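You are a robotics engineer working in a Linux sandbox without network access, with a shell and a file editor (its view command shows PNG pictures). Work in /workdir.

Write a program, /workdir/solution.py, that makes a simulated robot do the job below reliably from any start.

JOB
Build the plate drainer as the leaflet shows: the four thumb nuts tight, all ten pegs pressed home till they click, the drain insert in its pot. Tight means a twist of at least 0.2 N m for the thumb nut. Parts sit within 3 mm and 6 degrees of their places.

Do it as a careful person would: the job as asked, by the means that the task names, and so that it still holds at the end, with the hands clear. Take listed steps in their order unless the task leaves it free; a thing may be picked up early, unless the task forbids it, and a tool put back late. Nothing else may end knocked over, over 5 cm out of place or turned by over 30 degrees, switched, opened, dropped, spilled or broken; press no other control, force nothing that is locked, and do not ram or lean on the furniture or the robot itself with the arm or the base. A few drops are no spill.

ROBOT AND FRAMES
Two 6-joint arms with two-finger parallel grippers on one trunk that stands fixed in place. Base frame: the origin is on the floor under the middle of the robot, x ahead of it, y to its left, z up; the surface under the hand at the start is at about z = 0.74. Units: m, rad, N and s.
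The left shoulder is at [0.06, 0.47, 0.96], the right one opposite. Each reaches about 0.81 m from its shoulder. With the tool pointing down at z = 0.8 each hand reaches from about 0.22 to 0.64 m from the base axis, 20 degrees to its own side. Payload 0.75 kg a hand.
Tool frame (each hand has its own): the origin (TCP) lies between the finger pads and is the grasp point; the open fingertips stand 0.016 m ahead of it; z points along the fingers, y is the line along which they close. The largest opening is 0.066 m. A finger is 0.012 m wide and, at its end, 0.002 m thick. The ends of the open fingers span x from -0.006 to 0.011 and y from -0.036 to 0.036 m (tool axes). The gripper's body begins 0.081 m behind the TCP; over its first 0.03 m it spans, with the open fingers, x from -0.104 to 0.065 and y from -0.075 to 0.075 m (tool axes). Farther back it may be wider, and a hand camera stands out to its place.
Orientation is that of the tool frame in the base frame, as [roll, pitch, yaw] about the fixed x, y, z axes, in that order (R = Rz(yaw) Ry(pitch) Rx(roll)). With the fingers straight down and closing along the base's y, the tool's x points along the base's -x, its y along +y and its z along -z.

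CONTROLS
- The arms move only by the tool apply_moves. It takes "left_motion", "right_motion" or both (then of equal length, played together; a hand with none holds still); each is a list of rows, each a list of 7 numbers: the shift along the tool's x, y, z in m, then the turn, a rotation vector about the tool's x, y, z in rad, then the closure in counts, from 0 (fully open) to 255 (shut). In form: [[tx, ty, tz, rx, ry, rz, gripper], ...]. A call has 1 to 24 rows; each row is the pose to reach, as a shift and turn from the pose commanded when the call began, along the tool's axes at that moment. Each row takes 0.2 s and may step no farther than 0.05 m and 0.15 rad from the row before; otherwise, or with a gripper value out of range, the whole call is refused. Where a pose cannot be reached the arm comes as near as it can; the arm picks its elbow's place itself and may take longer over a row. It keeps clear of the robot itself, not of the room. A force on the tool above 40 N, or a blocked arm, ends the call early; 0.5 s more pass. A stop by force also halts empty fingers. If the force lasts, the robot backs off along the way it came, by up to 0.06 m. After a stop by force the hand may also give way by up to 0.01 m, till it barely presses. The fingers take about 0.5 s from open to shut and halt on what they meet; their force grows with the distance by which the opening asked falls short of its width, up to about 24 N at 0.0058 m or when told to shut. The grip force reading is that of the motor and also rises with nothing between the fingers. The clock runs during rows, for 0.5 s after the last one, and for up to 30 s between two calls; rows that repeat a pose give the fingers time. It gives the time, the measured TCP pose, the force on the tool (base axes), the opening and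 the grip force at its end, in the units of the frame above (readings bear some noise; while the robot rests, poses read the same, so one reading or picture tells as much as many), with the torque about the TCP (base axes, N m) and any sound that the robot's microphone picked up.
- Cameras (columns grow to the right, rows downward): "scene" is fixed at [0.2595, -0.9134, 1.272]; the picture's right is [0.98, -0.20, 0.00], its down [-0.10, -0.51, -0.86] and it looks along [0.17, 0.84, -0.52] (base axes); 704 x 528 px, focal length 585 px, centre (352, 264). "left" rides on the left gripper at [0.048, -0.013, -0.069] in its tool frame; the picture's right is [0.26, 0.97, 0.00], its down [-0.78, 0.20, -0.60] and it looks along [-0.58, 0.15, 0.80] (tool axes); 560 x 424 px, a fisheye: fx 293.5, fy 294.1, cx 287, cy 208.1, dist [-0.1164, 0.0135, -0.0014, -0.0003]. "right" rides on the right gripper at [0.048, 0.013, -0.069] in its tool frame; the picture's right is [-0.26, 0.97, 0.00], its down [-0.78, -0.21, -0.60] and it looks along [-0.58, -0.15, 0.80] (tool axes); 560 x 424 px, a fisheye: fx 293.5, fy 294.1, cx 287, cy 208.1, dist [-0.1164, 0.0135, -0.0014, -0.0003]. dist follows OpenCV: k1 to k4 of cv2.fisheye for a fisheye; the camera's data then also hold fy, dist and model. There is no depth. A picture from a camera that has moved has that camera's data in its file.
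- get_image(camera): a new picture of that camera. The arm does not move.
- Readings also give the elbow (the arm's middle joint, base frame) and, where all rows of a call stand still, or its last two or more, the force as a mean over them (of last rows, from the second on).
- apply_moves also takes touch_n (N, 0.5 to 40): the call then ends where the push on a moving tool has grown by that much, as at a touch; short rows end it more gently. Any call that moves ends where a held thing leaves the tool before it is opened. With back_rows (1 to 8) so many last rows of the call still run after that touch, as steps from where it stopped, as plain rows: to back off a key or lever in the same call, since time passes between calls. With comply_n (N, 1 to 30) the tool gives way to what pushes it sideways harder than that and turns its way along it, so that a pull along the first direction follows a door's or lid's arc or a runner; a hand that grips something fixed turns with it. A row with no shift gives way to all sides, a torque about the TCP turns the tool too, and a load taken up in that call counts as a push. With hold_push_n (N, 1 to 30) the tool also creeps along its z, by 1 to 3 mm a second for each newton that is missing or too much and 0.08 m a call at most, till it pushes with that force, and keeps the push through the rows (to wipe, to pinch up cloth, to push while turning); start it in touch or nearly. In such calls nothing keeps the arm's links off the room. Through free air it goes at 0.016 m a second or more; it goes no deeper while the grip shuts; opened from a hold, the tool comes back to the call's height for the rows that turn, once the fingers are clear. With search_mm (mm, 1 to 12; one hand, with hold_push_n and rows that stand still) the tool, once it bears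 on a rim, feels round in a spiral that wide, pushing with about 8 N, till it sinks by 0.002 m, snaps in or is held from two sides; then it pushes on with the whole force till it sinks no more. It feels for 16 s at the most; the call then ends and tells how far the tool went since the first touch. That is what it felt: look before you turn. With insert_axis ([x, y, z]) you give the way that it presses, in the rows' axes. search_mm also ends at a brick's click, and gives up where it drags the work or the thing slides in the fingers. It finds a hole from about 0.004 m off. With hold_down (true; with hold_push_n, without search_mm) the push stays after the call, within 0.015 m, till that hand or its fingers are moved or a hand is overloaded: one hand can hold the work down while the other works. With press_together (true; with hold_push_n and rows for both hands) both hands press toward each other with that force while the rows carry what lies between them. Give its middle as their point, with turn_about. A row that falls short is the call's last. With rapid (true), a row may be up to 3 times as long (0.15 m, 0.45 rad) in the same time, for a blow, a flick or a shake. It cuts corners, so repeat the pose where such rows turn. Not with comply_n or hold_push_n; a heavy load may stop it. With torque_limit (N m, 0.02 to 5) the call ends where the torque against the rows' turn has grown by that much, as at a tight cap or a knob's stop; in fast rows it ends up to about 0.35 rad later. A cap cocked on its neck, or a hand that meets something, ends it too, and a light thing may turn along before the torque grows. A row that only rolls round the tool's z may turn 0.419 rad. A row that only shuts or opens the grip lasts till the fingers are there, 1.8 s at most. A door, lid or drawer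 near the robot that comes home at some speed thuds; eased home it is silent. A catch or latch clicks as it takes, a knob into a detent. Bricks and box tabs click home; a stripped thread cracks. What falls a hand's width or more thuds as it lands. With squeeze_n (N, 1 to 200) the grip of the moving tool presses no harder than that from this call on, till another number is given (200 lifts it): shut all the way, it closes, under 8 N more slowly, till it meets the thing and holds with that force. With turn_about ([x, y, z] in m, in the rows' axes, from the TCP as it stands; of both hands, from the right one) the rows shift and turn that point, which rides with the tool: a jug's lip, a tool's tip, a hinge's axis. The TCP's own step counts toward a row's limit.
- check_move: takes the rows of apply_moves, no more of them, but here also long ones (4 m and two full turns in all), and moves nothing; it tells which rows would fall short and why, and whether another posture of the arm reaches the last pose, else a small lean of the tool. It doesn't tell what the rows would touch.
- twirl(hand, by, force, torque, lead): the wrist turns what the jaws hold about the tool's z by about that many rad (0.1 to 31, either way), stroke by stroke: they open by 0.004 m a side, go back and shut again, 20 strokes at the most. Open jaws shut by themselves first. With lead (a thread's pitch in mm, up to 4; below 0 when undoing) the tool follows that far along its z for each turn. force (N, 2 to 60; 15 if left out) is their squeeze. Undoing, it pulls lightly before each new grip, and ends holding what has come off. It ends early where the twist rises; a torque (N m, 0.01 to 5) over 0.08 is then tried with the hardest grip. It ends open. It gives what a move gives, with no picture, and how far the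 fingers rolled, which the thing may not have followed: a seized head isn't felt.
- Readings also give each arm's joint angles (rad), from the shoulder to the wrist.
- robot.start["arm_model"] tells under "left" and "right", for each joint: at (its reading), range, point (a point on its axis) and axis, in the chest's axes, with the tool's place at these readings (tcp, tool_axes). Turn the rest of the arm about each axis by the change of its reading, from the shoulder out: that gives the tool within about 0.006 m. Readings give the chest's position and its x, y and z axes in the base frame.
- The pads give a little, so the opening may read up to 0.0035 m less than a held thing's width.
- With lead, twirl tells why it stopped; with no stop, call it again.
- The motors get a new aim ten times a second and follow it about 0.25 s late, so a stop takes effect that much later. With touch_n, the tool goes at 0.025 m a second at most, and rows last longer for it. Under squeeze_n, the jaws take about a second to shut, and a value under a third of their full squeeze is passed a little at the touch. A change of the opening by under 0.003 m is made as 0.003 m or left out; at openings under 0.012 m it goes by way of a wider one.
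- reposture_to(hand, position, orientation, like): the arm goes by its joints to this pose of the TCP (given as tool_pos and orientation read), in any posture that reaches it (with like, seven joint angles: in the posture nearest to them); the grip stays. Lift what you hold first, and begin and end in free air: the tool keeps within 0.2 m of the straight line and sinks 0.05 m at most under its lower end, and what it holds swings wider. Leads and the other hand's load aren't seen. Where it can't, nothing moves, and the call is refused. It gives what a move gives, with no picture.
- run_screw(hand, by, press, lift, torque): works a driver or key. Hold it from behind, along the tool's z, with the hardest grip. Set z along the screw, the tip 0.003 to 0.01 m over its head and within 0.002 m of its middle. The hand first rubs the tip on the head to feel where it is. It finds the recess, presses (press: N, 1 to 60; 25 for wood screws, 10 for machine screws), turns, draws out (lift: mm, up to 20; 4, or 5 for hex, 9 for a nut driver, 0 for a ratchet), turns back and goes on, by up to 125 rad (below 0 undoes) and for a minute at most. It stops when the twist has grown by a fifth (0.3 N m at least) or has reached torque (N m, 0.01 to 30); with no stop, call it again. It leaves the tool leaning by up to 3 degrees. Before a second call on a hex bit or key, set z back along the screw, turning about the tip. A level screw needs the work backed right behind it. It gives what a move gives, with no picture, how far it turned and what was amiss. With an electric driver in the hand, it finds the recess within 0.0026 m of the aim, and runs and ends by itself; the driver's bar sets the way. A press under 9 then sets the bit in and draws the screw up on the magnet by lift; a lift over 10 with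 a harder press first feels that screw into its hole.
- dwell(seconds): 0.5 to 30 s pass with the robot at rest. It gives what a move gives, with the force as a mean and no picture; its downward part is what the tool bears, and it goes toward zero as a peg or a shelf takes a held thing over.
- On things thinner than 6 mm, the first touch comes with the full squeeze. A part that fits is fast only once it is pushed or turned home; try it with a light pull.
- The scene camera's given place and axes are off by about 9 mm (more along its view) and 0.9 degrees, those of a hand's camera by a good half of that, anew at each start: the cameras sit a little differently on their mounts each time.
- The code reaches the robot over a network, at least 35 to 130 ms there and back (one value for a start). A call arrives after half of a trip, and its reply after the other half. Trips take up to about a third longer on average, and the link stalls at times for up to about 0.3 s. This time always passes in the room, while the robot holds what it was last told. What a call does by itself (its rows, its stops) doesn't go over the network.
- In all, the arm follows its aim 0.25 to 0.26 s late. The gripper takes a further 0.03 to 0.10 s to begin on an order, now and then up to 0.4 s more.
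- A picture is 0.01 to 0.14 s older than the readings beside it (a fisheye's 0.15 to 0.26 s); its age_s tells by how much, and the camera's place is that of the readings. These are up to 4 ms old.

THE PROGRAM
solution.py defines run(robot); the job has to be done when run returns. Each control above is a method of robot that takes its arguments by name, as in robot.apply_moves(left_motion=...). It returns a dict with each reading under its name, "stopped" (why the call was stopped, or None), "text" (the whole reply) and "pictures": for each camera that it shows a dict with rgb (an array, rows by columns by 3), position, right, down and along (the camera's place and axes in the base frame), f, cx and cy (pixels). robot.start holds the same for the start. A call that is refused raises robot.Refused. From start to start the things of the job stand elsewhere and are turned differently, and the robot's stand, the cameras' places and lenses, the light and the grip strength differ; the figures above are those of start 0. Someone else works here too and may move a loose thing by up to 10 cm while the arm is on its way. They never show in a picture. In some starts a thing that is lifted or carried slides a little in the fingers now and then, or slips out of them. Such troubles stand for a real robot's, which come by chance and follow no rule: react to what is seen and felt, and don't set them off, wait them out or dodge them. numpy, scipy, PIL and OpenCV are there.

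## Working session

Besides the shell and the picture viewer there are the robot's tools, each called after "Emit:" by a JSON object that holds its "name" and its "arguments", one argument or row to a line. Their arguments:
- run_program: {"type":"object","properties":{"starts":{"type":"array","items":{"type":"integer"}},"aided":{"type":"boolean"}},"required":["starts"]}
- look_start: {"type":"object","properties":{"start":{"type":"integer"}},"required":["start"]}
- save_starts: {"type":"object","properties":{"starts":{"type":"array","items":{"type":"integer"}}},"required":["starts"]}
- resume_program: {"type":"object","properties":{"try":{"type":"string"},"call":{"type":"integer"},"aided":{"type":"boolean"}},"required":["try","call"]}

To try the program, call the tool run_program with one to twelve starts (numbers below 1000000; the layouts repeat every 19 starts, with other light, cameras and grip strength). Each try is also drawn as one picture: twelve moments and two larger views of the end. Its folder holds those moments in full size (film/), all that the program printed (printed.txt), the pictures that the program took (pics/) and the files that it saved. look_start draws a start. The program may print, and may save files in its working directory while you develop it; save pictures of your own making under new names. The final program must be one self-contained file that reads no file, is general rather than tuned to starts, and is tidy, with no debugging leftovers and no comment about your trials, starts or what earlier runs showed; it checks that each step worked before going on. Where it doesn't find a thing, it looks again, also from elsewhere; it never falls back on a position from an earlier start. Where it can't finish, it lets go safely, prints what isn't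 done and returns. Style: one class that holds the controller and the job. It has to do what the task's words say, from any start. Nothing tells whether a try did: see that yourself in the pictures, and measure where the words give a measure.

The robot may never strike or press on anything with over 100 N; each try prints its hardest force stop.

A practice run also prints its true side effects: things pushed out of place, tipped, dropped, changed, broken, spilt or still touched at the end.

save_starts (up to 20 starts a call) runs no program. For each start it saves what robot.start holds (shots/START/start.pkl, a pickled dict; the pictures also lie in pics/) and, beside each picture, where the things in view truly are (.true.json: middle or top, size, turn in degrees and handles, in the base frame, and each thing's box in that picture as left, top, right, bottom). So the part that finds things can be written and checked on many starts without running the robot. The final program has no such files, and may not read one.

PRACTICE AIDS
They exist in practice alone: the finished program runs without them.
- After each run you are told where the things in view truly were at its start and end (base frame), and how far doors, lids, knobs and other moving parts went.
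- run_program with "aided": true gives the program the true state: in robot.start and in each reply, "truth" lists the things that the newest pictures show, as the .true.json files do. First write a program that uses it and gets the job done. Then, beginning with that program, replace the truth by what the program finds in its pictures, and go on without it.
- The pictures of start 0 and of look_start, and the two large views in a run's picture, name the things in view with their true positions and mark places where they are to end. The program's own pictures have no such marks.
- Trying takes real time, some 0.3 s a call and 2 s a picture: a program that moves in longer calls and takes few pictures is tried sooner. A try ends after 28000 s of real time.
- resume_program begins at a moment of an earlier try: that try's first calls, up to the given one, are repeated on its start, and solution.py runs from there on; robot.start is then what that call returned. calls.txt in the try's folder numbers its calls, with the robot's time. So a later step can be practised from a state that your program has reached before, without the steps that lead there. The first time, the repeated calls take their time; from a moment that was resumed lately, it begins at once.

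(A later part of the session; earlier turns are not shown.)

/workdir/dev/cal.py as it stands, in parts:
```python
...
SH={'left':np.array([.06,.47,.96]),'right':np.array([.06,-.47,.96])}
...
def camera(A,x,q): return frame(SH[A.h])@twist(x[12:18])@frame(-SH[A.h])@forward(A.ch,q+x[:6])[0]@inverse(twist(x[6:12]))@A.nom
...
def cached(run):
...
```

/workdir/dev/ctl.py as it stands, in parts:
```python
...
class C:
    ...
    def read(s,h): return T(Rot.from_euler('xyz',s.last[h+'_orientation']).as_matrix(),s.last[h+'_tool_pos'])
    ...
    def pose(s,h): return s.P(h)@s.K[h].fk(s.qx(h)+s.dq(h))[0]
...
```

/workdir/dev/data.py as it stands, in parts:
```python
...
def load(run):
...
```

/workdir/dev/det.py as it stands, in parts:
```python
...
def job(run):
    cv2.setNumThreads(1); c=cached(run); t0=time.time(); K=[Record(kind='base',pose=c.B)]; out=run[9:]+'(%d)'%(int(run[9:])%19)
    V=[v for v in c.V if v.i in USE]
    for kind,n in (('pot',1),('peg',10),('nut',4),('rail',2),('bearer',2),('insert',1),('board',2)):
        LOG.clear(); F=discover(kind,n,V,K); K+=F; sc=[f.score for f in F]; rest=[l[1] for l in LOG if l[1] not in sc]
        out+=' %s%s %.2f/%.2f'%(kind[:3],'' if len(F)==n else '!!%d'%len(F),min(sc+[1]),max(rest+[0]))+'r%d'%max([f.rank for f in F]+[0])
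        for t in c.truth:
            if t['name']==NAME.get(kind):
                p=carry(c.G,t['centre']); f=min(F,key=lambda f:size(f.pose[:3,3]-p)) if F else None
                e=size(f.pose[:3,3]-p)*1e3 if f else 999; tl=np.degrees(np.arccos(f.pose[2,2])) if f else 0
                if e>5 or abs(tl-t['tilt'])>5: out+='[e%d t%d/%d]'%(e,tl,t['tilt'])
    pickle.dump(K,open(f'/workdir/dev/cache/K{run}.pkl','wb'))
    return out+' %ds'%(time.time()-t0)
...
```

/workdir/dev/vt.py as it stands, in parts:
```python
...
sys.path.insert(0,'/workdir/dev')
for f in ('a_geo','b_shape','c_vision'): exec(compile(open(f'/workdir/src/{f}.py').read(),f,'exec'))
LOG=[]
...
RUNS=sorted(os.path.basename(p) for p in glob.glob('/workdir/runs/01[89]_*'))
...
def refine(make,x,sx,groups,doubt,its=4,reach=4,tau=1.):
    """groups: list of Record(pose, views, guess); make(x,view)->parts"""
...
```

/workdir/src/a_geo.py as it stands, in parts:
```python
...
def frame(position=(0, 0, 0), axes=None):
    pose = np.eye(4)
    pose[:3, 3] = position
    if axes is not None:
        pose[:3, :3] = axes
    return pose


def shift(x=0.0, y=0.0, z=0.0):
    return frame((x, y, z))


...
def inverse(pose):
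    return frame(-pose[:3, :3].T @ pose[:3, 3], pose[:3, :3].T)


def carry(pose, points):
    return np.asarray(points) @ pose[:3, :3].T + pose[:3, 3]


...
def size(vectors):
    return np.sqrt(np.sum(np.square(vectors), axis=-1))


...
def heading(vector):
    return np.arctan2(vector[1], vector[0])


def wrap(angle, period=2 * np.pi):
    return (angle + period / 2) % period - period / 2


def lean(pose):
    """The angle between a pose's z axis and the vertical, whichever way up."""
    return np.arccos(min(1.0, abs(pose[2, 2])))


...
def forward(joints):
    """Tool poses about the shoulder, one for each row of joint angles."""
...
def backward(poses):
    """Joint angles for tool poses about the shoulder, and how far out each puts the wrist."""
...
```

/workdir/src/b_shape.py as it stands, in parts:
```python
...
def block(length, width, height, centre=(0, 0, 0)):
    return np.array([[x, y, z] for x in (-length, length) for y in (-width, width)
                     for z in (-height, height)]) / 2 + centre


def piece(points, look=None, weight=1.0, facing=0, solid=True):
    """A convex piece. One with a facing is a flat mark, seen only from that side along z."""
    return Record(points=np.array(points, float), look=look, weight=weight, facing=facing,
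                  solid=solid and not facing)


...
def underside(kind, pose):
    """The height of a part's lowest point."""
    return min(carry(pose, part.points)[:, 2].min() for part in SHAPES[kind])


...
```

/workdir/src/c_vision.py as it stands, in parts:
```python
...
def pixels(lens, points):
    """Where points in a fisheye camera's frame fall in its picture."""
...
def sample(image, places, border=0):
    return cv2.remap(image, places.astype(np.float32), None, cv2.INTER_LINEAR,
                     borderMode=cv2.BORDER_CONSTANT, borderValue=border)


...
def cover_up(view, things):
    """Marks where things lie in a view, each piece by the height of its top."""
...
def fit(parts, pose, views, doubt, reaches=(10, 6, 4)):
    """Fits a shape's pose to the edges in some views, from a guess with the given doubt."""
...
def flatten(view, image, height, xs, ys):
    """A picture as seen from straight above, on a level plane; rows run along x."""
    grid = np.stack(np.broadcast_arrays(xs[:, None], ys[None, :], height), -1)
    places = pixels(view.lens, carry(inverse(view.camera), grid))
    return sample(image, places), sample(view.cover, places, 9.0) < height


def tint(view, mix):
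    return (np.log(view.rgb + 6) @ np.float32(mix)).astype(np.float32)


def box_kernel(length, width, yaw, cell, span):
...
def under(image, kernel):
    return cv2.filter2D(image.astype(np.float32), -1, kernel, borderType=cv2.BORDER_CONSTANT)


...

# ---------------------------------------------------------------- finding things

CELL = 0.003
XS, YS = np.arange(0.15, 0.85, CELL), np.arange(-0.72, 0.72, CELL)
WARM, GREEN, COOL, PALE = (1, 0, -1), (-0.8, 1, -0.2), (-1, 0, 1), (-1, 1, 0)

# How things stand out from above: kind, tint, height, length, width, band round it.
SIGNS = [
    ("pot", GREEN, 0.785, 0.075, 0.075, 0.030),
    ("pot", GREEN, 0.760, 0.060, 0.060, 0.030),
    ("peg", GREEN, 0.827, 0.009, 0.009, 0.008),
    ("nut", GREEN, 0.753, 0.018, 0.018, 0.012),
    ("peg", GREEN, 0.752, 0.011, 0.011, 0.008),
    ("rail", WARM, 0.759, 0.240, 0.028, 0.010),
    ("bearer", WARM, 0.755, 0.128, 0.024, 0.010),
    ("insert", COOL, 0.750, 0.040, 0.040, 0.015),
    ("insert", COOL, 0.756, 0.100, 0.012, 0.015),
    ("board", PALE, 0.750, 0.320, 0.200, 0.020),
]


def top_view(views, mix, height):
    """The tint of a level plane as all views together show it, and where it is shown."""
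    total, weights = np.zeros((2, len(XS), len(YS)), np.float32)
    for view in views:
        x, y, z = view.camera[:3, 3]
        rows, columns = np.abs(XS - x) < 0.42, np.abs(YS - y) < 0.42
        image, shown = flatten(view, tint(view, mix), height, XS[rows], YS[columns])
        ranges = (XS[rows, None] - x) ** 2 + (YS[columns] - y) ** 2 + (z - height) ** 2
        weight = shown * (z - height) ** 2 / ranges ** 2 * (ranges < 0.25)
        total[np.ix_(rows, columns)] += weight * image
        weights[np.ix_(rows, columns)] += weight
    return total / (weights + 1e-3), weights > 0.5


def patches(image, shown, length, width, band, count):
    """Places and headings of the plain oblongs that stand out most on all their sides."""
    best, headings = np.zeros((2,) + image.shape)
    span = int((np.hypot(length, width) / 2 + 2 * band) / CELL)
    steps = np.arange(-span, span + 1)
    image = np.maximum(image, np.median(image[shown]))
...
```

View /workdir/v/t.png

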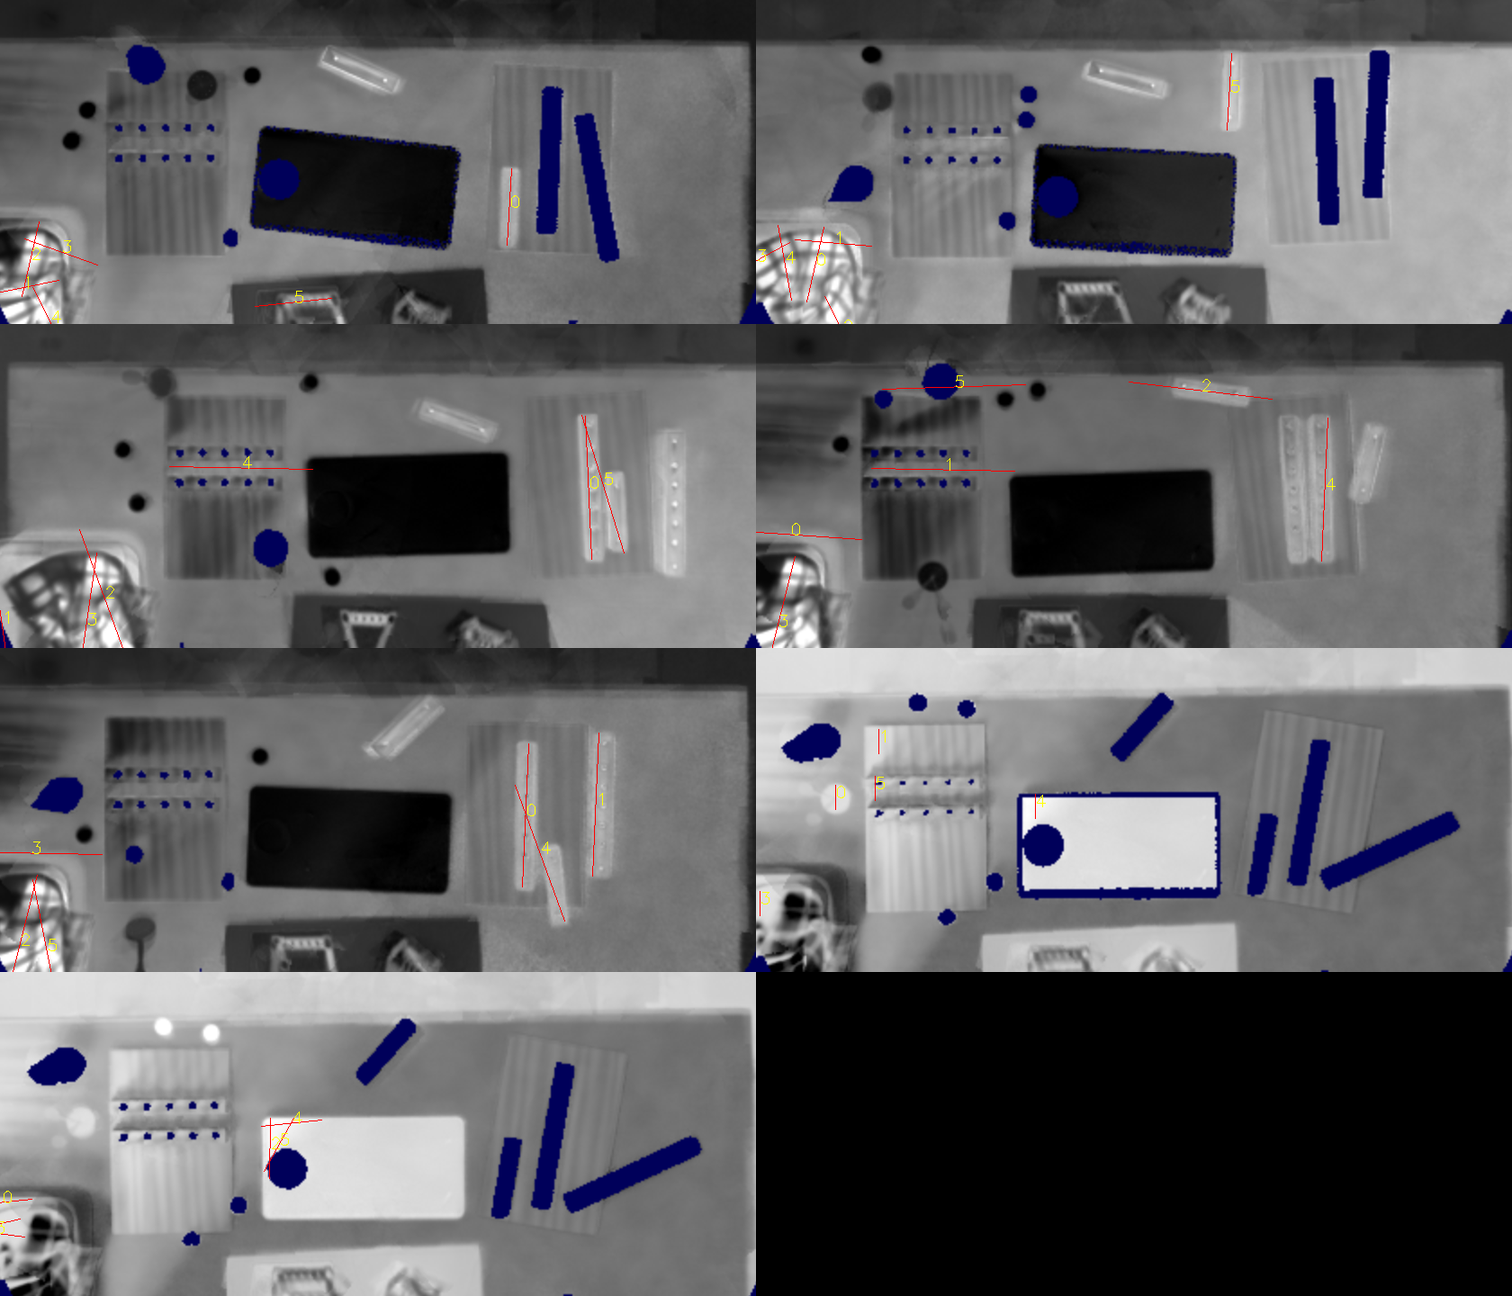

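View /workdir/v/s.png

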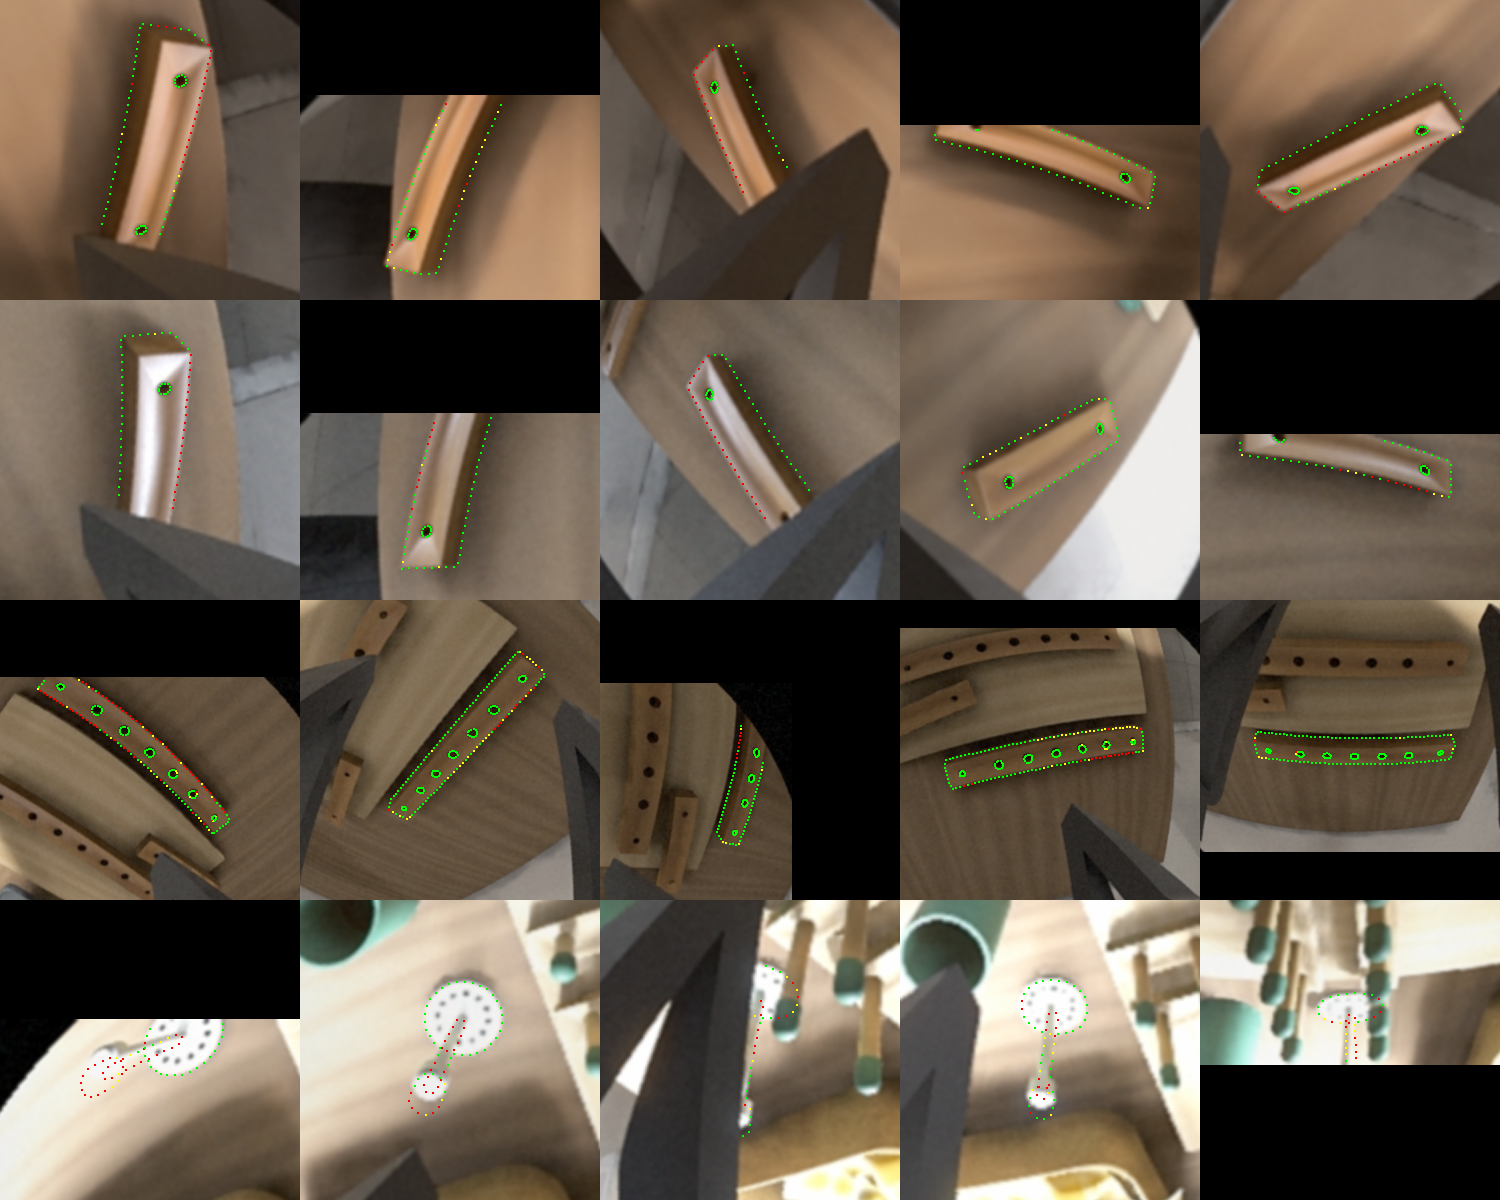

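```bash
cd /workdir; python3 - <<'EOF'
s=open('src/c_vision.py').read()
a=s.index('# ---------------------------------------------------------------- finding things')
s=s[:a]
open('src/c_vision.py','w').write(s.rstrip('\n')+'\n')
open('src/d_find.py','w').write('''

# ---------------------------------------------------------------- finding things

CELL = 0.003
XS, YS = np.arange(0.15, 0.85, CELL), np.arange(-0.72, 0.72, CELL)
WARM, GREEN, COOL, PALE, DARK = (1, 0, -1), (-0.8, 1, -0.2), (-1, 0, 1), (-1, 1, 0), (-1, 0, 0)

# How things stand out from above: tint, height, length, width, and the band round them.
# Under DARK, the length is that between the two stud holes.
SIGNS = {
    "pot": [(GREEN, 0.785, 0.075, 0.075, 0.030), (GREEN, 0.760, 0.060, 0.060, 0.030)],
    "peg": [(GREEN, 0.827, 0.009, 0.009, 0.008), (GREEN, 0.752, 0.011, 0.011, 0.008)],
    "nut": [(GREEN, 0.753, 0.018, 0.018, 0.012), (GREEN, 0.775, 0.018, 0.018, 0.012)],
    "rail": [(DARK, 0.767, 0.208, 0.006, 0.006), (DARK, 0.758, 0.208, 0.006, 0.006),
             (WARM, 0.759, 0.240, 0.030, 0.010)],
    "bearer": [(DARK, 0.757, 0.090, 0.006, 0.006), (DARK, 0.766, 0.090, 0.006, 0.006),
               (WARM, 0.755, 0.128, 0.028, 0.010)],
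    "insert": [(COOL, 0.750, 0.040, 0.040, 0.015), (COOL, 0.756, 0.100, 0.012, 0.015)],
    "board": [(PALE, 0.750, 0.310, 0.200, 0.020), (COOL, 0.750, 0.310, 0.200, 0.020)],
}


def top_view(views, mix, height):
    """The tint of a level plane as all views together show it, and where it is shown."""
    total, weights = np.zeros((2, len(XS), len(YS)), np.float32)
    for view in views:
        x, y, z = view.camera[:3, 3]
        rows, columns = np.abs(XS - x) < 0.42, np.abs(YS - y) < 0.42
        image, shown = flatten(view, tint(view, mix), height, XS[rows], YS[columns])
        ranges = (XS[rows, None] - x) ** 2 + (YS[columns] - y) ** 2 + (z - height) ** 2
        weight = shown * (z - height) ** 2 / ranges ** 2 * (ranges < 0.25)
        total[np.ix_(rows, columns)] += weight * image
        weights[np.ix_(rows, columns)] += weight
    return total / (weights + 1e-3), weights > 0.5


def patches(image, shown, length, width, band, count):
    """Places and headings of the plain oblongs that stand out most on all their sides."""
    best, headings = np.zeros((2,) + image.shape)
    span = int((np.hypot(length, width) / 2 + 2 * band) / CELL)
    steps = np.arange(-span, span + 1)
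    layers = np.dstack([shown, image * shown, image ** 2 * shown])
    for yaw in np.arange(0, np.pi, 0.016 / length) if length > width else [0.0]:
        inner = box_kernel(length, width, yaw, CELL, span)
        area, inside, square = np.moveaxis(under(layers, inner / inner.sum()), -1, 0)
        inside, square = inside / (area + 1e-4), square / (area + 1e-4)
        drops = []
        for turn, sides in ((0, (length + 2 * band, width)), (np.pi / 2, (length, width + 2 * band))):
            flanks = box_kernel(*sides, yaw, CELL, span) - inner
            ahead = steps[:, None] * np.cos(yaw + turn) + steps * np.sin(yaw + turn) > 0
            for flank in (flanks * ahead, flanks * ~ahead):
                seen, total = np.moveaxis(under(layers[..., :2], flank / flank.sum()), -1, 0)
                drops.append((inside * seen - total) / (seen + 0.05))
        score = np.average(np.sort(drops, 0), 0, (3, 3, 1, 0)) * np.clip(2 * area - 0.4, 0, 1)
        if length > width:
            score /= 1 + 8 * np.sqrt(np.abs(square - inside ** 2))
        headings[score > best] = yaw
        np.maximum(best, score, out=best)
    found = []
    while len(found) < count and best.max() > 0.01:
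        i, j = np.unravel_index(best.argmax(), best.shape)
        yaw = headings[i, j]
        found.append((XS[i], YS[j], yaw))
        along = (XS[:, None] - XS[i]) * np.cos(yaw) + (YS - YS[j]) * np.sin(yaw)
        across = (YS - YS[j]) * np.cos(yaw) - (XS[:, None] - XS[i]) * np.sin(yaw)
        best[(np.abs(along) < 0.6 * length + 0.005) & (np.abs(across) < 0.6 * width + 0.005)] = 0
    return found


def likely_places(views, count, mix, height, length, width, band):
    image, shown = top_view(views, mix, height)
    if not shown.any():
        return []
    if mix is DARK:
        holes = np.array(patches(image, shown, width, width, band, 80)).reshape(-1, 3)
        return [(*(one + other)[:2] / 2, heading(one - other)) for index, one in enumerate(holes)
                for other in holes[:index] if abs(size(one - other) - length) < 0.0045][:count + 25]
    if mix is not PALE:
        image = np.maximum(image, np.median(image[shown]))
    return patches(image, shown, length, width, band, count + 8)


def postures(kind, x, y, yaw, height):
    """The ways in which a part may lie at a place, the usual one first."""
    facing = rot(UP * yaw)
    if kind in ("bearer", "rail"):
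        return [frame((x, y, height), facing @ rot((roll, pitch, 0))) @ shift(z=-0.008)
                for roll, pitch in [(0, 0), (0, 0.1), (0, -0.1), (0.4, 0), (-0.4, 0)]] + [
            frame((x, y, height), facing @ rot((side * np.pi / 2, 0, 0))) for side in (1, -1)]
    if kind == "board":
        return [frame((x, y, TABLE + 0.005), facing)]
    if kind == "insert" and height > 0.753:
        return [frame((x, y, 0.758), facing @ rot(UP * end) @ rot((0, 1.75, 0))) for end in (0, np.pi)]
    if kind == "peg" and height < 0.8:
        return [frame((x, y, height), rot(UP * a) @ rot((0, np.pi / 2, 0))) @ shift(z=-0.034)
                for a in np.arange(0, 6.2, np.pi / 12)]
    seen_at = {"insert": -0.048, "peg": 0.034, "nut": 0.002, "pot": height - 0.785}[kind]
    tilts = {"nut": (0.7, np.pi / 2, np.pi), "peg": ()}.get(kind, (0.25,))
    return [frame((x, y, height), rot(tilt * np.array([np.cos(a), np.sin(a), 0]))) @ shift(z=-seen_at)
            for tilt in (0,) + tilts for a in (np.arange(0, 6.2, np.pi / 4) if tilt % np.pi else [0])]


def views_of(views, point, count):
    """The views that show a point from nearest."""
    shown = []
    for view in views:
        seen = carry(inverse(view.camera), point)
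        cover = sample(view.cover, pixels(view.lens, seen)[None, None], 9.0)[0, 0]
        if seen[2] > 0 and cover < point[2] + 0.02:
            shown.append(view)
    return sorted(shown, key=lambda view: size(view.camera[:3, 3] - point))[:count]


def best_posture(kind, guesses, views):
    """The best fit from several guesses. Lying level is preferred where it fits about as well."""
    reaches = (24, 14, 8, 4) if kind == "pot" else (9, 5, 4)
    height = 0.002 if kind == "board" else 0.005
    best, level = None, lean(guesses[0]) < 0.01
    for index, guess in enumerate(guesses[:level] + guesses * (kind != "board")):
        tilt = 0.01 if level and index == 0 else 0.1 if kind in ("rail", "peg") else 0.2
        result = fit(SHAPES[kind], guess, views, [0.008, 0.008, height, tilt, tilt, 0.1], reaches)
        result.score -= 0.04 * (level and index > 0)
        if best is None or result.score > best.score:
            best = result
        if best.score > 0.76 or (index == 1 and best.score < 0.12):
            break
    return best


def discover(kind, count, views, known):
    """Up to so many new things of a kind, given those that are known."""
    def is_new(result):
        return result.count > 20 and underside(kind, result.pose) > TABLE - 0.006 and all(
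            size(result.pose[:3, 3] - other.pose[:3, 3]) > (0.15 if kind == "board" else 0.014)
            for other in known + found if other.kind != "base" and (other.kind == "board") == (kind == "board"))

    found, doubtful = [], []
    for sign in SIGNS[kind]:
        for view in views:
            cover_up(view, known + found)
        for x, y, yaw in likely_places(views, count, *sign):
            near = views_of(views, np.array([x, y, sign[1]]), 5)
            result = best_posture(kind, postures(kind, x, y, yaw, sign[1]), near)
            LOG.append((kind, result.score, result.count, result.pose))
            if result.score > 0.56 and is_new(result):
                found.append(Record(kind=kind, pose=result.pose, seat=None, score=result.score))
                if len(found) == count:
                    return found
            else:
                doubtful.append(result)
    for result in sorted(doubtful, key=lambda result: -result.score):
        if len(found) < count and result.score > 0.4 and is_new(result):
            found.append(Record(kind=kind, pose=result.pose, seat=None, score=result.score))
    return found
''')
s=open('dev/vt.py').read().replace("'c_vision')","'c_vision','d_find')"); open('dev/vt.py','w').write(s)
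s=open('dev/det.py').read().replace("+'r%d'%max([f.rank for f in F]+[0])","+'n%d'%len(LOG)"); open('dev/det.py','w').write(s)
EOF
cat > /tmp/a.py <<'EOF'
from cal import *
G=[]
for run in RUNS[:12]:
    c=cached(run); K=pickle.load(open(f'/workdir/dev/cache/K{run}.pkl','rb'))
    for v in c.V: cover_up(v,[k for k in K if k.kind!='board'])
    for k in K:
        if k.kind=='board' and k.score>.6:
            V=sorted(c.V,key=lambda v:size(v.camera[:3,3]-k.pose[:3,3]))[:6]
            G.append(Record(pose=k.pose,guess=k.pose,views=V)); print(run,k.pose[:3,3],np.degrees(heading(k.pose[:,0])),k.score)
refine(lambda x,v:[piece(block(*x/1000),'any')],[320,200,10],[5,5,1],G,[.005,.005,.001,.005,.005,.03],its=4,reach=6)
EOF
./py /tmp/a.py; time ./py dev/det.py
```

```text
018_start19 [ 0.48 -0.36  0.74] 179.86244631088394 0.8148129065731539
018_start20 [ 0.44 -0.31  0.74] -0.22738691212105178 0.7221823521708322
018_start21 [ 0.49 -0.36  0.74] -0.07712628694292765 0.6915394372475941
018_start22 [ 0.44 -0.25  0.74] -0.01476955200821959 0.7417140325785281
018_start24 [ 0.49 -0.35  0.74] 0.6763540942148175 0.7524819919733128
018_start25 [ 0.48 -0.3   0.74] 0.2619298049334273 0.7357748515461711
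018_start26 [ 0.5  -0.35  0.74] 0.8640817237368731 0.7230951768047054
018_start27 [ 0.47 -0.36  0.74] -179.93244996792643 0.7874427873665913
019_start29 [ 0.49 -0.3   0.74] 0.053552849927264015 0.7421015017720826
019_start30 [ 0.53 -0.3   0.74] 0.4097749292565387 0.7694608958713594
0 n 4971 med 0.294 in1 0.80 [319.76 199.92   9.22]
1 n 4994 med 0.237 in1 0.82 [319.53 199.89   9.02]
2 n 4998 med 0.230 in1 0.83 [319.38 199.88   8.97]
3 n 4997 med 0.233 in1 0.83 [319.31 199.89   8.94]
 sd [0.45 0.17 0.43]multiprocessing.pool.RemoteTraceback: 
"""
Traceback (most recent call last):
  File "/workdir/dev/det.py", line 8, in job
    LOG.clear(); F=discover(kind,n,V,K); K+=F; sc=[f.score for f in F]; rest=[l[1] for l in LOG if l[1] not in sc]
                   ~~~~~~~~^^^^^^^^^^^^
  File "d_find", line 144, in discover
  File "d_find", line 120, in best_posture
TypeError: slice indices must be integers or None or have an __index__ method
"""

The above exception was the direct cause of the following exception:

Traceback (most recent call last):
  File "/workdir/dev/det.py", line 21, in <module>
    for o in p.imap(job,R): print(o,flush=True)
             ~~~~~~^^^^^^^
TypeError: slice indices must be integers or None or have an __index__ method

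real	0m1.483s
user	0m2.028s
sys	0m0.253s
```

```bash
cd /workdir; sed -i 's/best, level = None, lean(guesses\[0\]) < 0.01/best, level = None, bool(lean(guesses[0]) < 0.01)/' src/d_find.py; time ./py dev/det.py
```

```text
19(0) pot 0.82/0.00n1 peg 0.73/0.00n10 nut 0.77/0.00n4 rai 0.75/0.00n2 bea 0.73/0.23n3 ins 0.49/0.36n18 boa 0.77/0.30n4 10s
20(1) pot 0.88/0.00n1 peg 0.67/0.00n10 nut 0.56/0.00n4[e4 t44/57] rai 0.77/0.20n5 bea 0.76/0.41n4 ins 0.64/0.00n1 boa 0.72/0.32n4 8s
21(2) pot 0.85/0.00n1 peg 0.60/0.00n10 nut 0.78/0.00n4 rai 0.80/0.00n2 bea 0.73/0.31n55 ins 0.55/0.33n18 boa 0.71/0.22n3 20s
22(3) pot 0.84/0.00n1 peg 0.67/0.00n10 nut 0.80/0.00n4 rai 0.76/0.24n8 bea 0.65/0.28n28 ins 0.60/0.00n1 boa 0.74/0.31n4 12s
23(4) pot 0.88/0.00n1 peg 0.73/0.00n10 nut 0.78/0.00n4 rai 0.82/0.00n2 bea 0.75/0.00n2 ins 0.55/0.34n18 boa 0.71/0.35n4 10s
24(5) pot 0.83/0.00n1 peg 0.61/0.00n10 nut 0.69/0.00n4 rai 0.74/0.17n7 bea 0.69/0.39n55 ins 0.66/0.00n1 boa 0.68/0.26n4 17s
25(6) pot 0.85/0.00n1 peg 0.67/0.00n10 nut 0.80/0.00n4 rai 0.71/0.18n30 bea 0.70/0.29n10 ins 0.63/0.00n1 boa 0.72/0.29n5 12s
26(7) pot 0.71/0.00n1 peg 0.58/0.00n10 nut 0.67/0.00n4 rai 0.71/0.18n9 bea 0.67/0.37n26 ins 0.45/0.38n18[e5 t0/0] boa 0.72/0.34n4 11s
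27(8) pot 0.85/0.00n1 peg 0.66/0.00n10 nut 0.76/0.00n4 rai 0.75/0.21n12 bea 0.75/0.21n7 ins 0.76/0.26n11 boa 0.74/0.37n4 8s
28(9) pot 0.77/0.00n1 peg 0.65/0.00n10 nut 0.74/0.00n4 rai 0.63/0.19n7 bea 0.67/0.29n16 ins 0.64/0.00n1 boa 0.68/0.37n4 7s
29(10) pot 0.82/0.00n1 peg 0.63/0.00n10 nut 0.77/0.00n4[e0 t16/24] rai 0.82/0.23n4 bea 0.78/0.25n6 ins 0.76/0.00n1 boa 0.66/0.19n3 4s
30(11) pot 0.83/0.00n1 peg 0.68/0.00n10 nut 0.63/0.00n4 rai 0.73/0.20n5[e2 t1/8] bea 0.78/0.24n4 ins 0.68/0.00n1 boa 0.70/0.34n5 5s
31(12) pot 0.79/0.00n1 peg 0.61/0.00n10 nut 0.78/0.00n4 rai 0.79/0.56n6 bea 0.79/0.36n28 ins 0.62/0.00n1 boa 0.76/0.16n3 7s
33(14) pot 0.81/0.00n1 peg 0.59/0.00n10 nut 0.79/0.00n4 rai 0.83/0.00n2 bea 0.81/0.38n5 ins 0.66/0.00n1 boa 0.73/0.31n4 4s
34(15) pot 0.84/0.00n1 peg 0.68/0.00n10 nut 0.66/0.00n4[e2 t29/23] rai 0.67/0.18n11[e2 t4/10] bea 0.75/0.00n2 ins 0.63/0.00n1 boa 0.71/0.29n4 7s
35(16) pot 0.83/0.00n1 peg 0.67/0.00n10 nut 0.61/0.00n4 rai 0.70/0.00n2 bea 0.69/0.00n2 ins 0.52/0.36n18 boa 0.56/0.28n4 7s
36(17) pot 0.84/0.00n1 peg 0.71/0.00n10 nut 0.78/0.00n4 rai 0.73/0.17n24 bea 0.73/0.32n3 ins 0.54/0.23n18 boa 0.75/0.34n4 10s
37(18) pot 0.81/0.00n1 peg 0.64/0.00n10 nut 0.79/0.00n4 rai 0.69/0.00n2 bea 0.68/0.00n2 ins 0.51/0.38n18 boa 0.69/0.34n6 6s
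real	1m32.432s
user	3m0.222s
sys	0m0.318s
```

```bash
cd /workdir; cat > /tmp/a.py <<'EOF'
from cal import *
np.set_printoptions(precision=4,suppress=True)
rows={h:[] for h in SH}
for run in RUNS:
    L=pickle.load(open(f'/workdir/runs/{run}/log.pkl','rb')); st=L[0][1]
    if run in RUNS[:3]: print(st['chest position'],[ (j['point']) for j in st['arm_model']['left']['joints']][:2] if 'joints' in st['arm_model']['left'] else st['arm_model']['left'].keys())
    prev={h:None for h in SH}
    for name,e in L[1:]:
        if name!='apply_moves': continue
        r=e['r']
        for h in SH:
            Tm=frame(r[h+'_tool_pos'],Rotation.from_euler('xyz',r[h+'_orientation']).as_matrix())
            q=np.delete(r[h+'_joint angles'],2)*([-1,1,1,-1,1,-1] if h=='left' else 1)
            qb,s=backward(frame(-SH[h])@Tm); qc,_=backward(frame(-SH[h])@e['cmd'][h])
            rows[h].append((q,qb[0],qc[0],gap(frame(SH[h])@forward(q)[0],Tm),np.r_[r[h+'_wrist_force'],r[h+'_ft_torque']],s[0],prev[h] if prev[h] is not None else q)); prev[h]=q
for h in SH:
    q,qb,qc,g,F,s,pq=map(np.array,zip(*rows[h])); print(h,'fk err',g.mean(0),g.std(0)); print(' ik err',wrap(qb-q).mean(0),wrap(qb-q).std(0))
    tau=[]
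    for qq,f in zip(qb,F):
        P=forward(qq)[0]; J=np.array([gap(P,forward(qq+np.eye(6)[k]*1e-5)[0])/1e-5 for k in range(6)]); tau.append(J@f)
    tau=np.array(tau); lag=wrap(qb-qc)
    for k in range(6):
        ok=np.abs(lag[:,k])<.1; A=np.c_[lag[ok,k],np.ones(ok.sum())]; c=np.linalg.lstsq(A,tau[ok,k],rcond=None)[0]; print('  j',k,'K',c,'corr',np.corrcoef(lag[ok,k],tau[ok,k])[0,1].round(2),'lag pct',np.percentile(lag[ok,k],[5,25,50,75,95])*1e3)
print(L[3][1]['r']['text'])
print(json.load(open(glob.glob(f'/workdir/runs/{run}/pics/*left.json')[3])))
EOF
./py /tmp/a.py
```

```text
[0.0001, -0.0001, 0.9599] dict_keys(['at', 'range', 'point', 'axis', 'slides', 'tcp', 'tool_axes'])
[0.0, -0.0001, 0.96] dict_keys(['at', 'range', 'point', 'axis', 'slides', 'tcp', 'tool_axes'])
[-0.0, -0.0001, 0.9601] dict_keys(['at', 'range', 'point', 'axis', 'slides', 'tcp', 'tool_axes'])
left fk err [ 0.0001 -0.      0.0002 -0.0001 -0.0005  0.0008] [0.0002 0.0003 0.0003 0.001  0.0013 0.001 ]
 ik err [-0.0001 -0.0003 -0.0003  0.0002  0.0001 -0.0009] [0.0007 0.0009 0.0012 0.001  0.0012 0.0012]
  j 0 K [32.2588  0.1303] corr 0.32 lag pct [-5.0702 -1.901   1.2967  2.9868  5.1364]
  j 1 K [-16.2411   0.6317] corr -0.35 lag pct [-1.2982  4.2086 30.1768 36.0948 45.0624]
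  j 2 K [248.6844  -1.7197] corr 0.84 lag pct [-6.1543 -2.0373  1.4218 11.9301 21.436 ]
  j 3 K [-3.3208 -0.0133] corr -0.08 lag pct [-5.5084 -2.4007 -0.2802  1.5757  6.0347]
  j 4 K [-96.4601  -0.4034] corr -0.29 lag pct [-8.9003 -3.8156 -0.4129  3.1949  8.4928]
  j 5 K [ 2.5742 -0.0073] corr 0.4 lag pct [-8.1202 -3.2717  0.3013  3.5056  9.0525]
right fk err [ 0.     -0.      0.0002 -0.0001 -0.0004 -0.0007] [0.0002 0.0003 0.0003 0.0011 0.0012 0.001 ]
 ik err [ 0.0001 -0.0003 -0.0003 -0.0003  0.0003  0.0009] [0.0008 0.0008 0.001  0.0012 0.001  0.0012]
  j 0 K [24.5589 -0.1174] corr 0.24 lag pct [-4.7775 -3.1146 -1.336   1.6483  4.1783]
  j 1 K [-16.7976   0.6148] corr -0.34 lag pct [-0.2519  4.852  24.375  34.8504 43.5985]
  j 2 K [254.5521  -1.6276] corr 0.82 lag pct [-5.8566 -1.1851  2.3787 11.7916 20.9152]
  j 3 K [-4.85    0.0157] corr -0.12 lag pct [-5.9246 -1.3699  0.6872  2.3952  5.0593]
  j 4 K [-78.7588  -0.2506] corr -0.24 lag pct [-7.9519 -3.7344 -0.7361  2.5731  8.7226]
  j 5 K [1.8833 0.0066] corr 0.29 lag pct [-8.0277 -3.8864 -0.5991  2.7347  7.156 ]
time_s: 4.0
left_tool_pos: [0.2718, 0.1484, 1.0171]
left_orientation: [3.114, -0.019, 3.14]
left_wrist_force: [4.2, -5.5, 0.9]
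left_mean force: [4.39, -5.98, 0.65]
left_ft_torque: [-0.12, -0.04, -0.05]
left_grip_width: 0.0659
left_grasp_force: 0.0
left_joint angles: [0.988, 0.117, 0.0, 1.569, 0.002, 1.491, 0.984]
left_elbow: [0.1121, 0.3907, 1.2509]
right_tool_pos: [0.269, -0.1519, 1.0259]
right_orientation: [-3.136, -0.003, 3.14]
right_wrist_force: [-3.6, -6.4, -2.0]
right_mean force: [-3.73, -7.0, -3.26]
right_ft_torque: [0.24, -0.15, 0.06]
right_grip_width: 0.0659
right_grasp_force: 0.1
right_joint angles: [0.988, 0.079, 0.0, 1.588, 0.002, 1.482, 0.99]
right_elbow: [0.1061, -0.4012, 1.2541]
left joints allow a turn about the tool's z of: [4.014, -1.92]
right joints allow a turn about the tool's z of: [1.92, -4.014]
chest position: [-0.0001, -0.0, 0.9601]
chest axes: [[1.0, 0.0, 0.0], [0.0, 1.0, 0.0], [0.0, 0.0, 1.0]]
{'position': [0.3223, 0.2718, 0.9883], 'right': [-0.5753, 0.8174, 0.0306], 'down': [0.6722, 0.4513, 0.5869], 'along': [0.4659, 0.3582, -0.8091], 'f': 293.5, 'cx': 287.0, 'cy': 208.1, 'fy': 294.1, 'dist': [-0.1164, 0.0135, -0.0014, -0.0003], 'model': 'fisheye', 'age_s': 0.175}
```

```bash
cd /workdir; cat > /tmp/a.py <<'EOF'
from cal import *
np.set_printoptions(precision=2,suppress=True)
D=[]
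for f in sorted(glob.glob('/workdir/runs/0[01]*/log.pkl')):
    if '018' in f or '019' in f: continue
    L=pickle.load(open(f,'rb')); prev={}
    for name,e in L[1:]:
        if name!='apply_moves' or 'cmd' not in e: continue
        r=e['r']
        for h in SH:
            if h+'_motion' not in e['kw']: continue
            if r['stopped']: prev.pop(h,None); continue
            Tm=frame(r[h+'_tool_pos'],Rotation.from_euler('xyz',r[h+'_orientation']).as_matrix())
            qb=backward(frame(-SH[h])@Tm)[0][0]; qc=backward(frame(-SH[h])@e['cmd'][h])[0][0]
            P=forward(qb)[0]; J=np.array([gap(P,forward(qb+np.eye(6)[k]*1e-5)[0])/1e-5 for k in range(6)]); F=np.r_[r[h+'_wrist_force'],r[h+'_ft_torque']]
            cur=(qb,wrap(qb-qc),J@F,F,Tm,e['cmd'][h])
            if h in prev and size(prev[h][4][:3,3]-Tm[:3,3])<.003 and prev[h][5][2,3]-e['cmd'][h][2,3]>.002:
                print(f[14:26],e['n'],'r %.2f'%size(P[:2,3]),'dlag',(cur[1]-prev[h][1])*1e3,'dtau',cur[2]-prev[h][2],'F',F[:3],'dz',round((prev[h][5][2,3]-e['cmd'][h][2,3])*1e3,1))
            prev[h]=cur
EOF
./py /tmp/a.py | tail -30
```

```text
012_start13/ 120 r 0.57 dlag [ 0.13 -6.51 -0.46  1.96 -0.77 -4.12] dtau [ 0.04 -2.01 -1.3  -0.11 -0.26  0.05] F [-1.9  1.6  6.1] dz 4.0
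012_start13/ 127 r 0.57 dlag [ 0.39 -6.19 -1.45  1.63  0.33 -1.91] dtau [ 0.18 -1.21  0.51  0.1   0.86  0.05] F [-4.6  5.8  5.5] dz 4.0
013_start13/ 50 r 0.56 dlag [ 0.28 -4.77  0.51 -0.79 -2.1   0.61] dtau [-0.23 -1.71 -0.98 -0.04 -0.06 -0.  ] F [1.3 0.2 4. ] dz 4.0
013_start13/ 71 r 0.63 dlag [ 0.16 -5.67 -1.99  4.1  -3.94 -4.08] dtau [ 0.   -3.19 -1.88 -0.23 -0.31 -0.03] F [ 0.7 -0.9  8. ] dz 4.0
013_start13/ 78 r 0.63 dlag [ 0.01 -4.22 -4.53  1.05  0.44 -2.4 ] dtau [-0.36 -1.33 -0.05 -0.12  0.67  0.03] F [-4.3  2.4  7.1] dz 4.0
013_start13/ 85 r 0.63 dlag [ 1.24 -4.87 -2.26  2.31 -3.62 -2.15] dtau [-0.5  -2.74 -1.78 -0.56 -0.46 -0.01] F [-3.6  1.5  6.5] dz 4.0
013_start13/ 92 r 0.63 dlag [ 0.41 -5.21 -2.9   3.28 -2.03 -4.57] dtau [-0.01 -1.11 -0.76  0.01 -0.22  0.02] F [-6.7  6.1  4.9] dz 4.0
013_start13/ 99 r 0.63 dlag [-0.07 -7.2   0.97  2.6   1.04 -5.08] dtau [-0.58 -0.23  1.85  0.15  2.17  0.06] F [-6.9  5.5  5.8] dz 4.0
014_start13/ 71 r 0.63 dlag [  0.22   0.66 -14.78   2.03  12.41  -5.33] dtau [-1.4   1.75  3.26 -0.14  3.18 -0.11] F [-14.1  10.5   9.9] dz 4.0
014_start13/ 78 r 0.64 dlag [ 0.34 -4.53 -3.82  2.77 -0.24 -2.79] dtau [-0.37 -3.27 -2.26 -0.42 -0.83  0.01] F [-0.9  0.1  9.4] dz 4.0
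014_start13/ 85 r 0.64 dlag [-0.2  -1.87 -9.09  1.87  3.74 -3.8 ] dtau [-0.95  4.3   5.43  0.23  4.14  0.05] F [-12.1   9.9   5.1] dz 4.0
014_start13/ 91 r 0.63 dlag [-0.95 -1.61 -4.97  0.45  4.63 -2.88] dtau [ 0.02 -0.99 -0.76 -0.13 -0.36 -0.09] F [0.  0.  3.3] dz 4.0
014_start13/ 113 r 0.51 dlag [-0.05 -1.96 -2.68  1.76  0.99 -1.51] dtau [ 0.2  -1.05 -1.22 -0.05 -0.44  0.04] F [-0.2  0.9  3. ] dz 4.0
015_start13/ 36 r 0.53 dlag [-0.19 -7.78  1.06  1.27  5.1  -2.79] dtau [-0.09 -3.25 -1.27 -0.02  0.36 -0.  ] F [-2.9  2.6 12.1] dz 4.0
015_start13/ 38 r 0.53 dlag [ 0.09 -6.68 -1.51  0.01  8.19  0.06] dtau [ 0.5  -1.28  0.36  0.18  0.88 -0.02] F [-5.4  5.8 16.1] dz 4.0
015_start13/ 40 r 0.53 dlag [ 1.11 -7.65  0.81 -1.1   4.86  1.57] dtau [ 0.27 -1.76 -0.11  0.11  0.72 -0.  ] F [-7.3  8.  20.7] dz 4.0
015_start13/ 42 r 0.54 dlag [ 0.15 -7.44  0.02  1.33  5.82 -0.48] dtau [-0.3  -1.93 -0.21 -0.13  0.71  0.04] F [-9.8  9.4 25.6] dz 4.0
015_start13/ 44 r 0.54 dlag [-0.61 -7.83  1.56  1.32  4.66 -1.23] dtau [ 0.08 -3.09 -0.94  0.05  0.63 -0.02] F [-11.2  10.7  32.5] dz 4.0
015_start13/ 46 r 0.54 dlag [-0.47 -8.53  2.22  1.33  4.69 -1.1 ] dtau [ 0.12 -0.47  0.95  0.03  1.04 -0.05] F [-14.8  13.8  35.3] dz 4.0
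016_start13/ 155 r 0.58 dlag [ -0.37 -41.   -12.39   2.24  13.86  -2.59] dtau [ 0.15 -2.86  2.48  0.06  4.46 -0.07] F [-0.6 -0.8  8.7] dz 30.5
017_start13/ 159 r 0.56 dlag [-0.81 -3.17 -3.81  0.91  3.93  1.09] dtau [0.47 0.66 1.38 0.17 1.05 0.02] F [ 4.2  5.6 12.7] dz 4.0
017_start13/ 161 r 0.56 dlag [-0.26 -4.64 -1.99 -0.2  -0.37 -0.2 ] dtau [-0.52 -0.59 -0.47 -0.18 -0.15 -0.  ] F [ 5.4  5.6 13.6] dz 4.0
017_start13/ 188 r 0.62 dlag [  3.05  -4.1  -22.47   1.75  -1.61  -1.43] dtau [ 0.3  -6.36 -7.21 -0.12 -3.36 -0.07] F [4.2 6.4 9. ] dz 12.6
017_start13/ 192 r 0.62 dlag [ 0.68 -8.61 -4.9   5.56 -2.11 -4.88] dtau [-0.09 -2.17 -2.28 -0.06 -0.97 -0.05] F [ 2.   3.2 10.1] dz 7.4
017_start13/ 194 r 0.62 dlag [ 0.44 -6.22  0.81 -2.09 -3.52  3.85] dtau [-0.45 -0.98 -0.83 -0.14 -0.32 -0.03] F [ 3.2  3.6 11.5] dz 4.0
017_start13/ 196 r 0.62 dlag [-0.45 -3.66 -4.69  0.38  2.33 -0.7 ] dtau [ 0.15 -1.67 -0.85  0.04 -0.2   0.02] F [ 2.5  3.1 14.2] dz 4.0
017_start13/ 198 r 0.62 dlag [ 0.12 -6.36  1.14  0.61 -1.8  -1.19] dtau [ 0.46 -0.61 -0.63  0.14 -0.28  0.05] F [ 2.5  4.5 15. ] dz 4.0
017_start13/ 200 r 0.62 dlag [-1.64 -4.94 -0.8   4.61 -3.34 -5.04] dtau [-0.45 -0.54 -0.32 -0.07 -0.11 -0.01] F [ 3.1  4.  15.8] dz 4.0
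017_start13/ 202 r 0.63 dlag [-0.29 -4.55 -2.57  0.28  0.11 -0.48] dtau [-0.11 -1.43 -0.51 -0.03 -0.01 -0.02] F [ 2.3  2.5 18.3] dz 4.0
017_start13/ 204 r 0.63 dlag [-0.18 -3.75 -2.61  0.17 -0.64 -0.28] dtau [ 0.41  0.02 -0.02  0.07 -0.03  0.01] F [ 1.8  3.  18.2] dz 4.0
```

```bash
cd /workdir; cat > /tmp/a.py <<'EOF'
from cal import *
np.set_printoptions(precision=1,suppress=True)
A=[]
for run in RUNS:
    L=pickle.load(open(f'/workdir/runs/{run}/log.pkl','rb')); 
    for h in SH:
        o=[]
        for name,e in L[1:]:
            if name!='apply_moves': continue
            r=e['r']; Tm=frame(r[h+'_tool_pos'],Rotation.from_euler('xyz',r[h+'_orientation']).as_matrix())
            o.append(wrap(backward(frame(-SH[h])@Tm)[0][0]-backward(frame(-SH[h])@e['cmd'][h])[0][0]))
        A.append(o[:15])
A=np.array(A)*1e3
for i in range(15): print(i,'mean L',A[::2,i].mean(0),'sd',np.sqrt((A[::2,i].var(0)+A[1::2,i].var(0))/2))
B=A.copy(); B[::2]-=B[::2].mean(0); B[1::2]-=B[1::2].mean(0)
for k in range(6): print(k,[round(float(np.mean(B[:,d:13,k]*B[:,:13-d,k])),1) for d in range(6)])
EOF
./py /tmp/a.py
```

```text
0 mean L [ 1.2 34.6  0.6 -0.   0.3  1.5] sd [ 2.1 10.5  4.6  1.6  2.9  3. ]
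1 mean L [-2.4  0.1 21.4 -0.3 -6.9 -2.8] sd [3.3 4.9 7.7 1.6 5.5 4.2]
2 mean L [-2.3  2.6  5.3 -2.2  1.8 -3.1] sd [1.9 3.1 4.3 2.3 4.2 3.2]
3 mean L [-2.2 40.6 -1.7  4.4  2.1 -3.8] sd [1.7 2.9 3.7 3.9 2.5 4.4]
4 mean L [ 2.4  4.5 13.6 -0.4 -4.7 -4.8] sd [1.3 2.2 3.8 2.4 3.4 3.2]
5 mean L [-3.5 34.4 -1.1  0.   3.8  3.4] sd [2.4 2.4 3.3 2.5 3.7 3.5]
6 mean L [ 2.5 22.8 -2.1 -1.9 -3.9  3.8] sd [3.3 2.9 2.6 1.6 3.2 4.3]
7 mean L [-2.3  1.  15.9 -1.1 -4.  -2.3] sd [2.8 3.7 6.5 1.7 4.2 3.5]
8 mean L [ 2.6  4.1 14.2 -1.6  4.8  3.2] sd [2.4 3.5 6.4 2.2 4.8 3.2]
9 mean L [ 2.4  5.6 13.8  2.1 -2.6  4.9] sd [1.6 3.6 6.1 2.2 4.3 2.5]
10 mean L [ 3.3 47.2 -3.3  4.5  6.5  4.3] sd [2.2 4.  6.6 2.2 4.3 3.1]
11 mean L [ 3.1 42.5 -2.5 -3.6  5.9  6.5] sd [1.5 2.2 2.9 4.5 3.3 5.3]
12 mean L [ 2.6 34.2 -2.6 -2.7 -3.  -4. ] sd [2.2 3.1 2.8 2.4 2.2 3.6]
13 mean L [ 1.6 33.1 -1.3 -1.1 -2.  -1.9] sd [2.  2.2 2.5 2.  2.4 3.1]
14 mean L [ 0.8 32.   0.2 -0.2 -1.4 -0.9] sd [2.  2.1 2.2 2.2 1.8 2.6]
0 [5.2, 1.1, 0.7, 0.1, 0.6, 0.6]
1 [18.5, 1.7, -0.6, 1.2, 0.3, -0.2]
2 [24.9, 3.7, -1.0, 1.3, -0.6, 0.5]
3 [6.4, 0.6, 0.2, 0.5, 0.8, 0.3]
4 [14.8, 2.0, -0.2, -0.5, 0.3, 0.1]
5 [13.5, 2.0, 1.6, 0.9, 0.9, 0.6]
```

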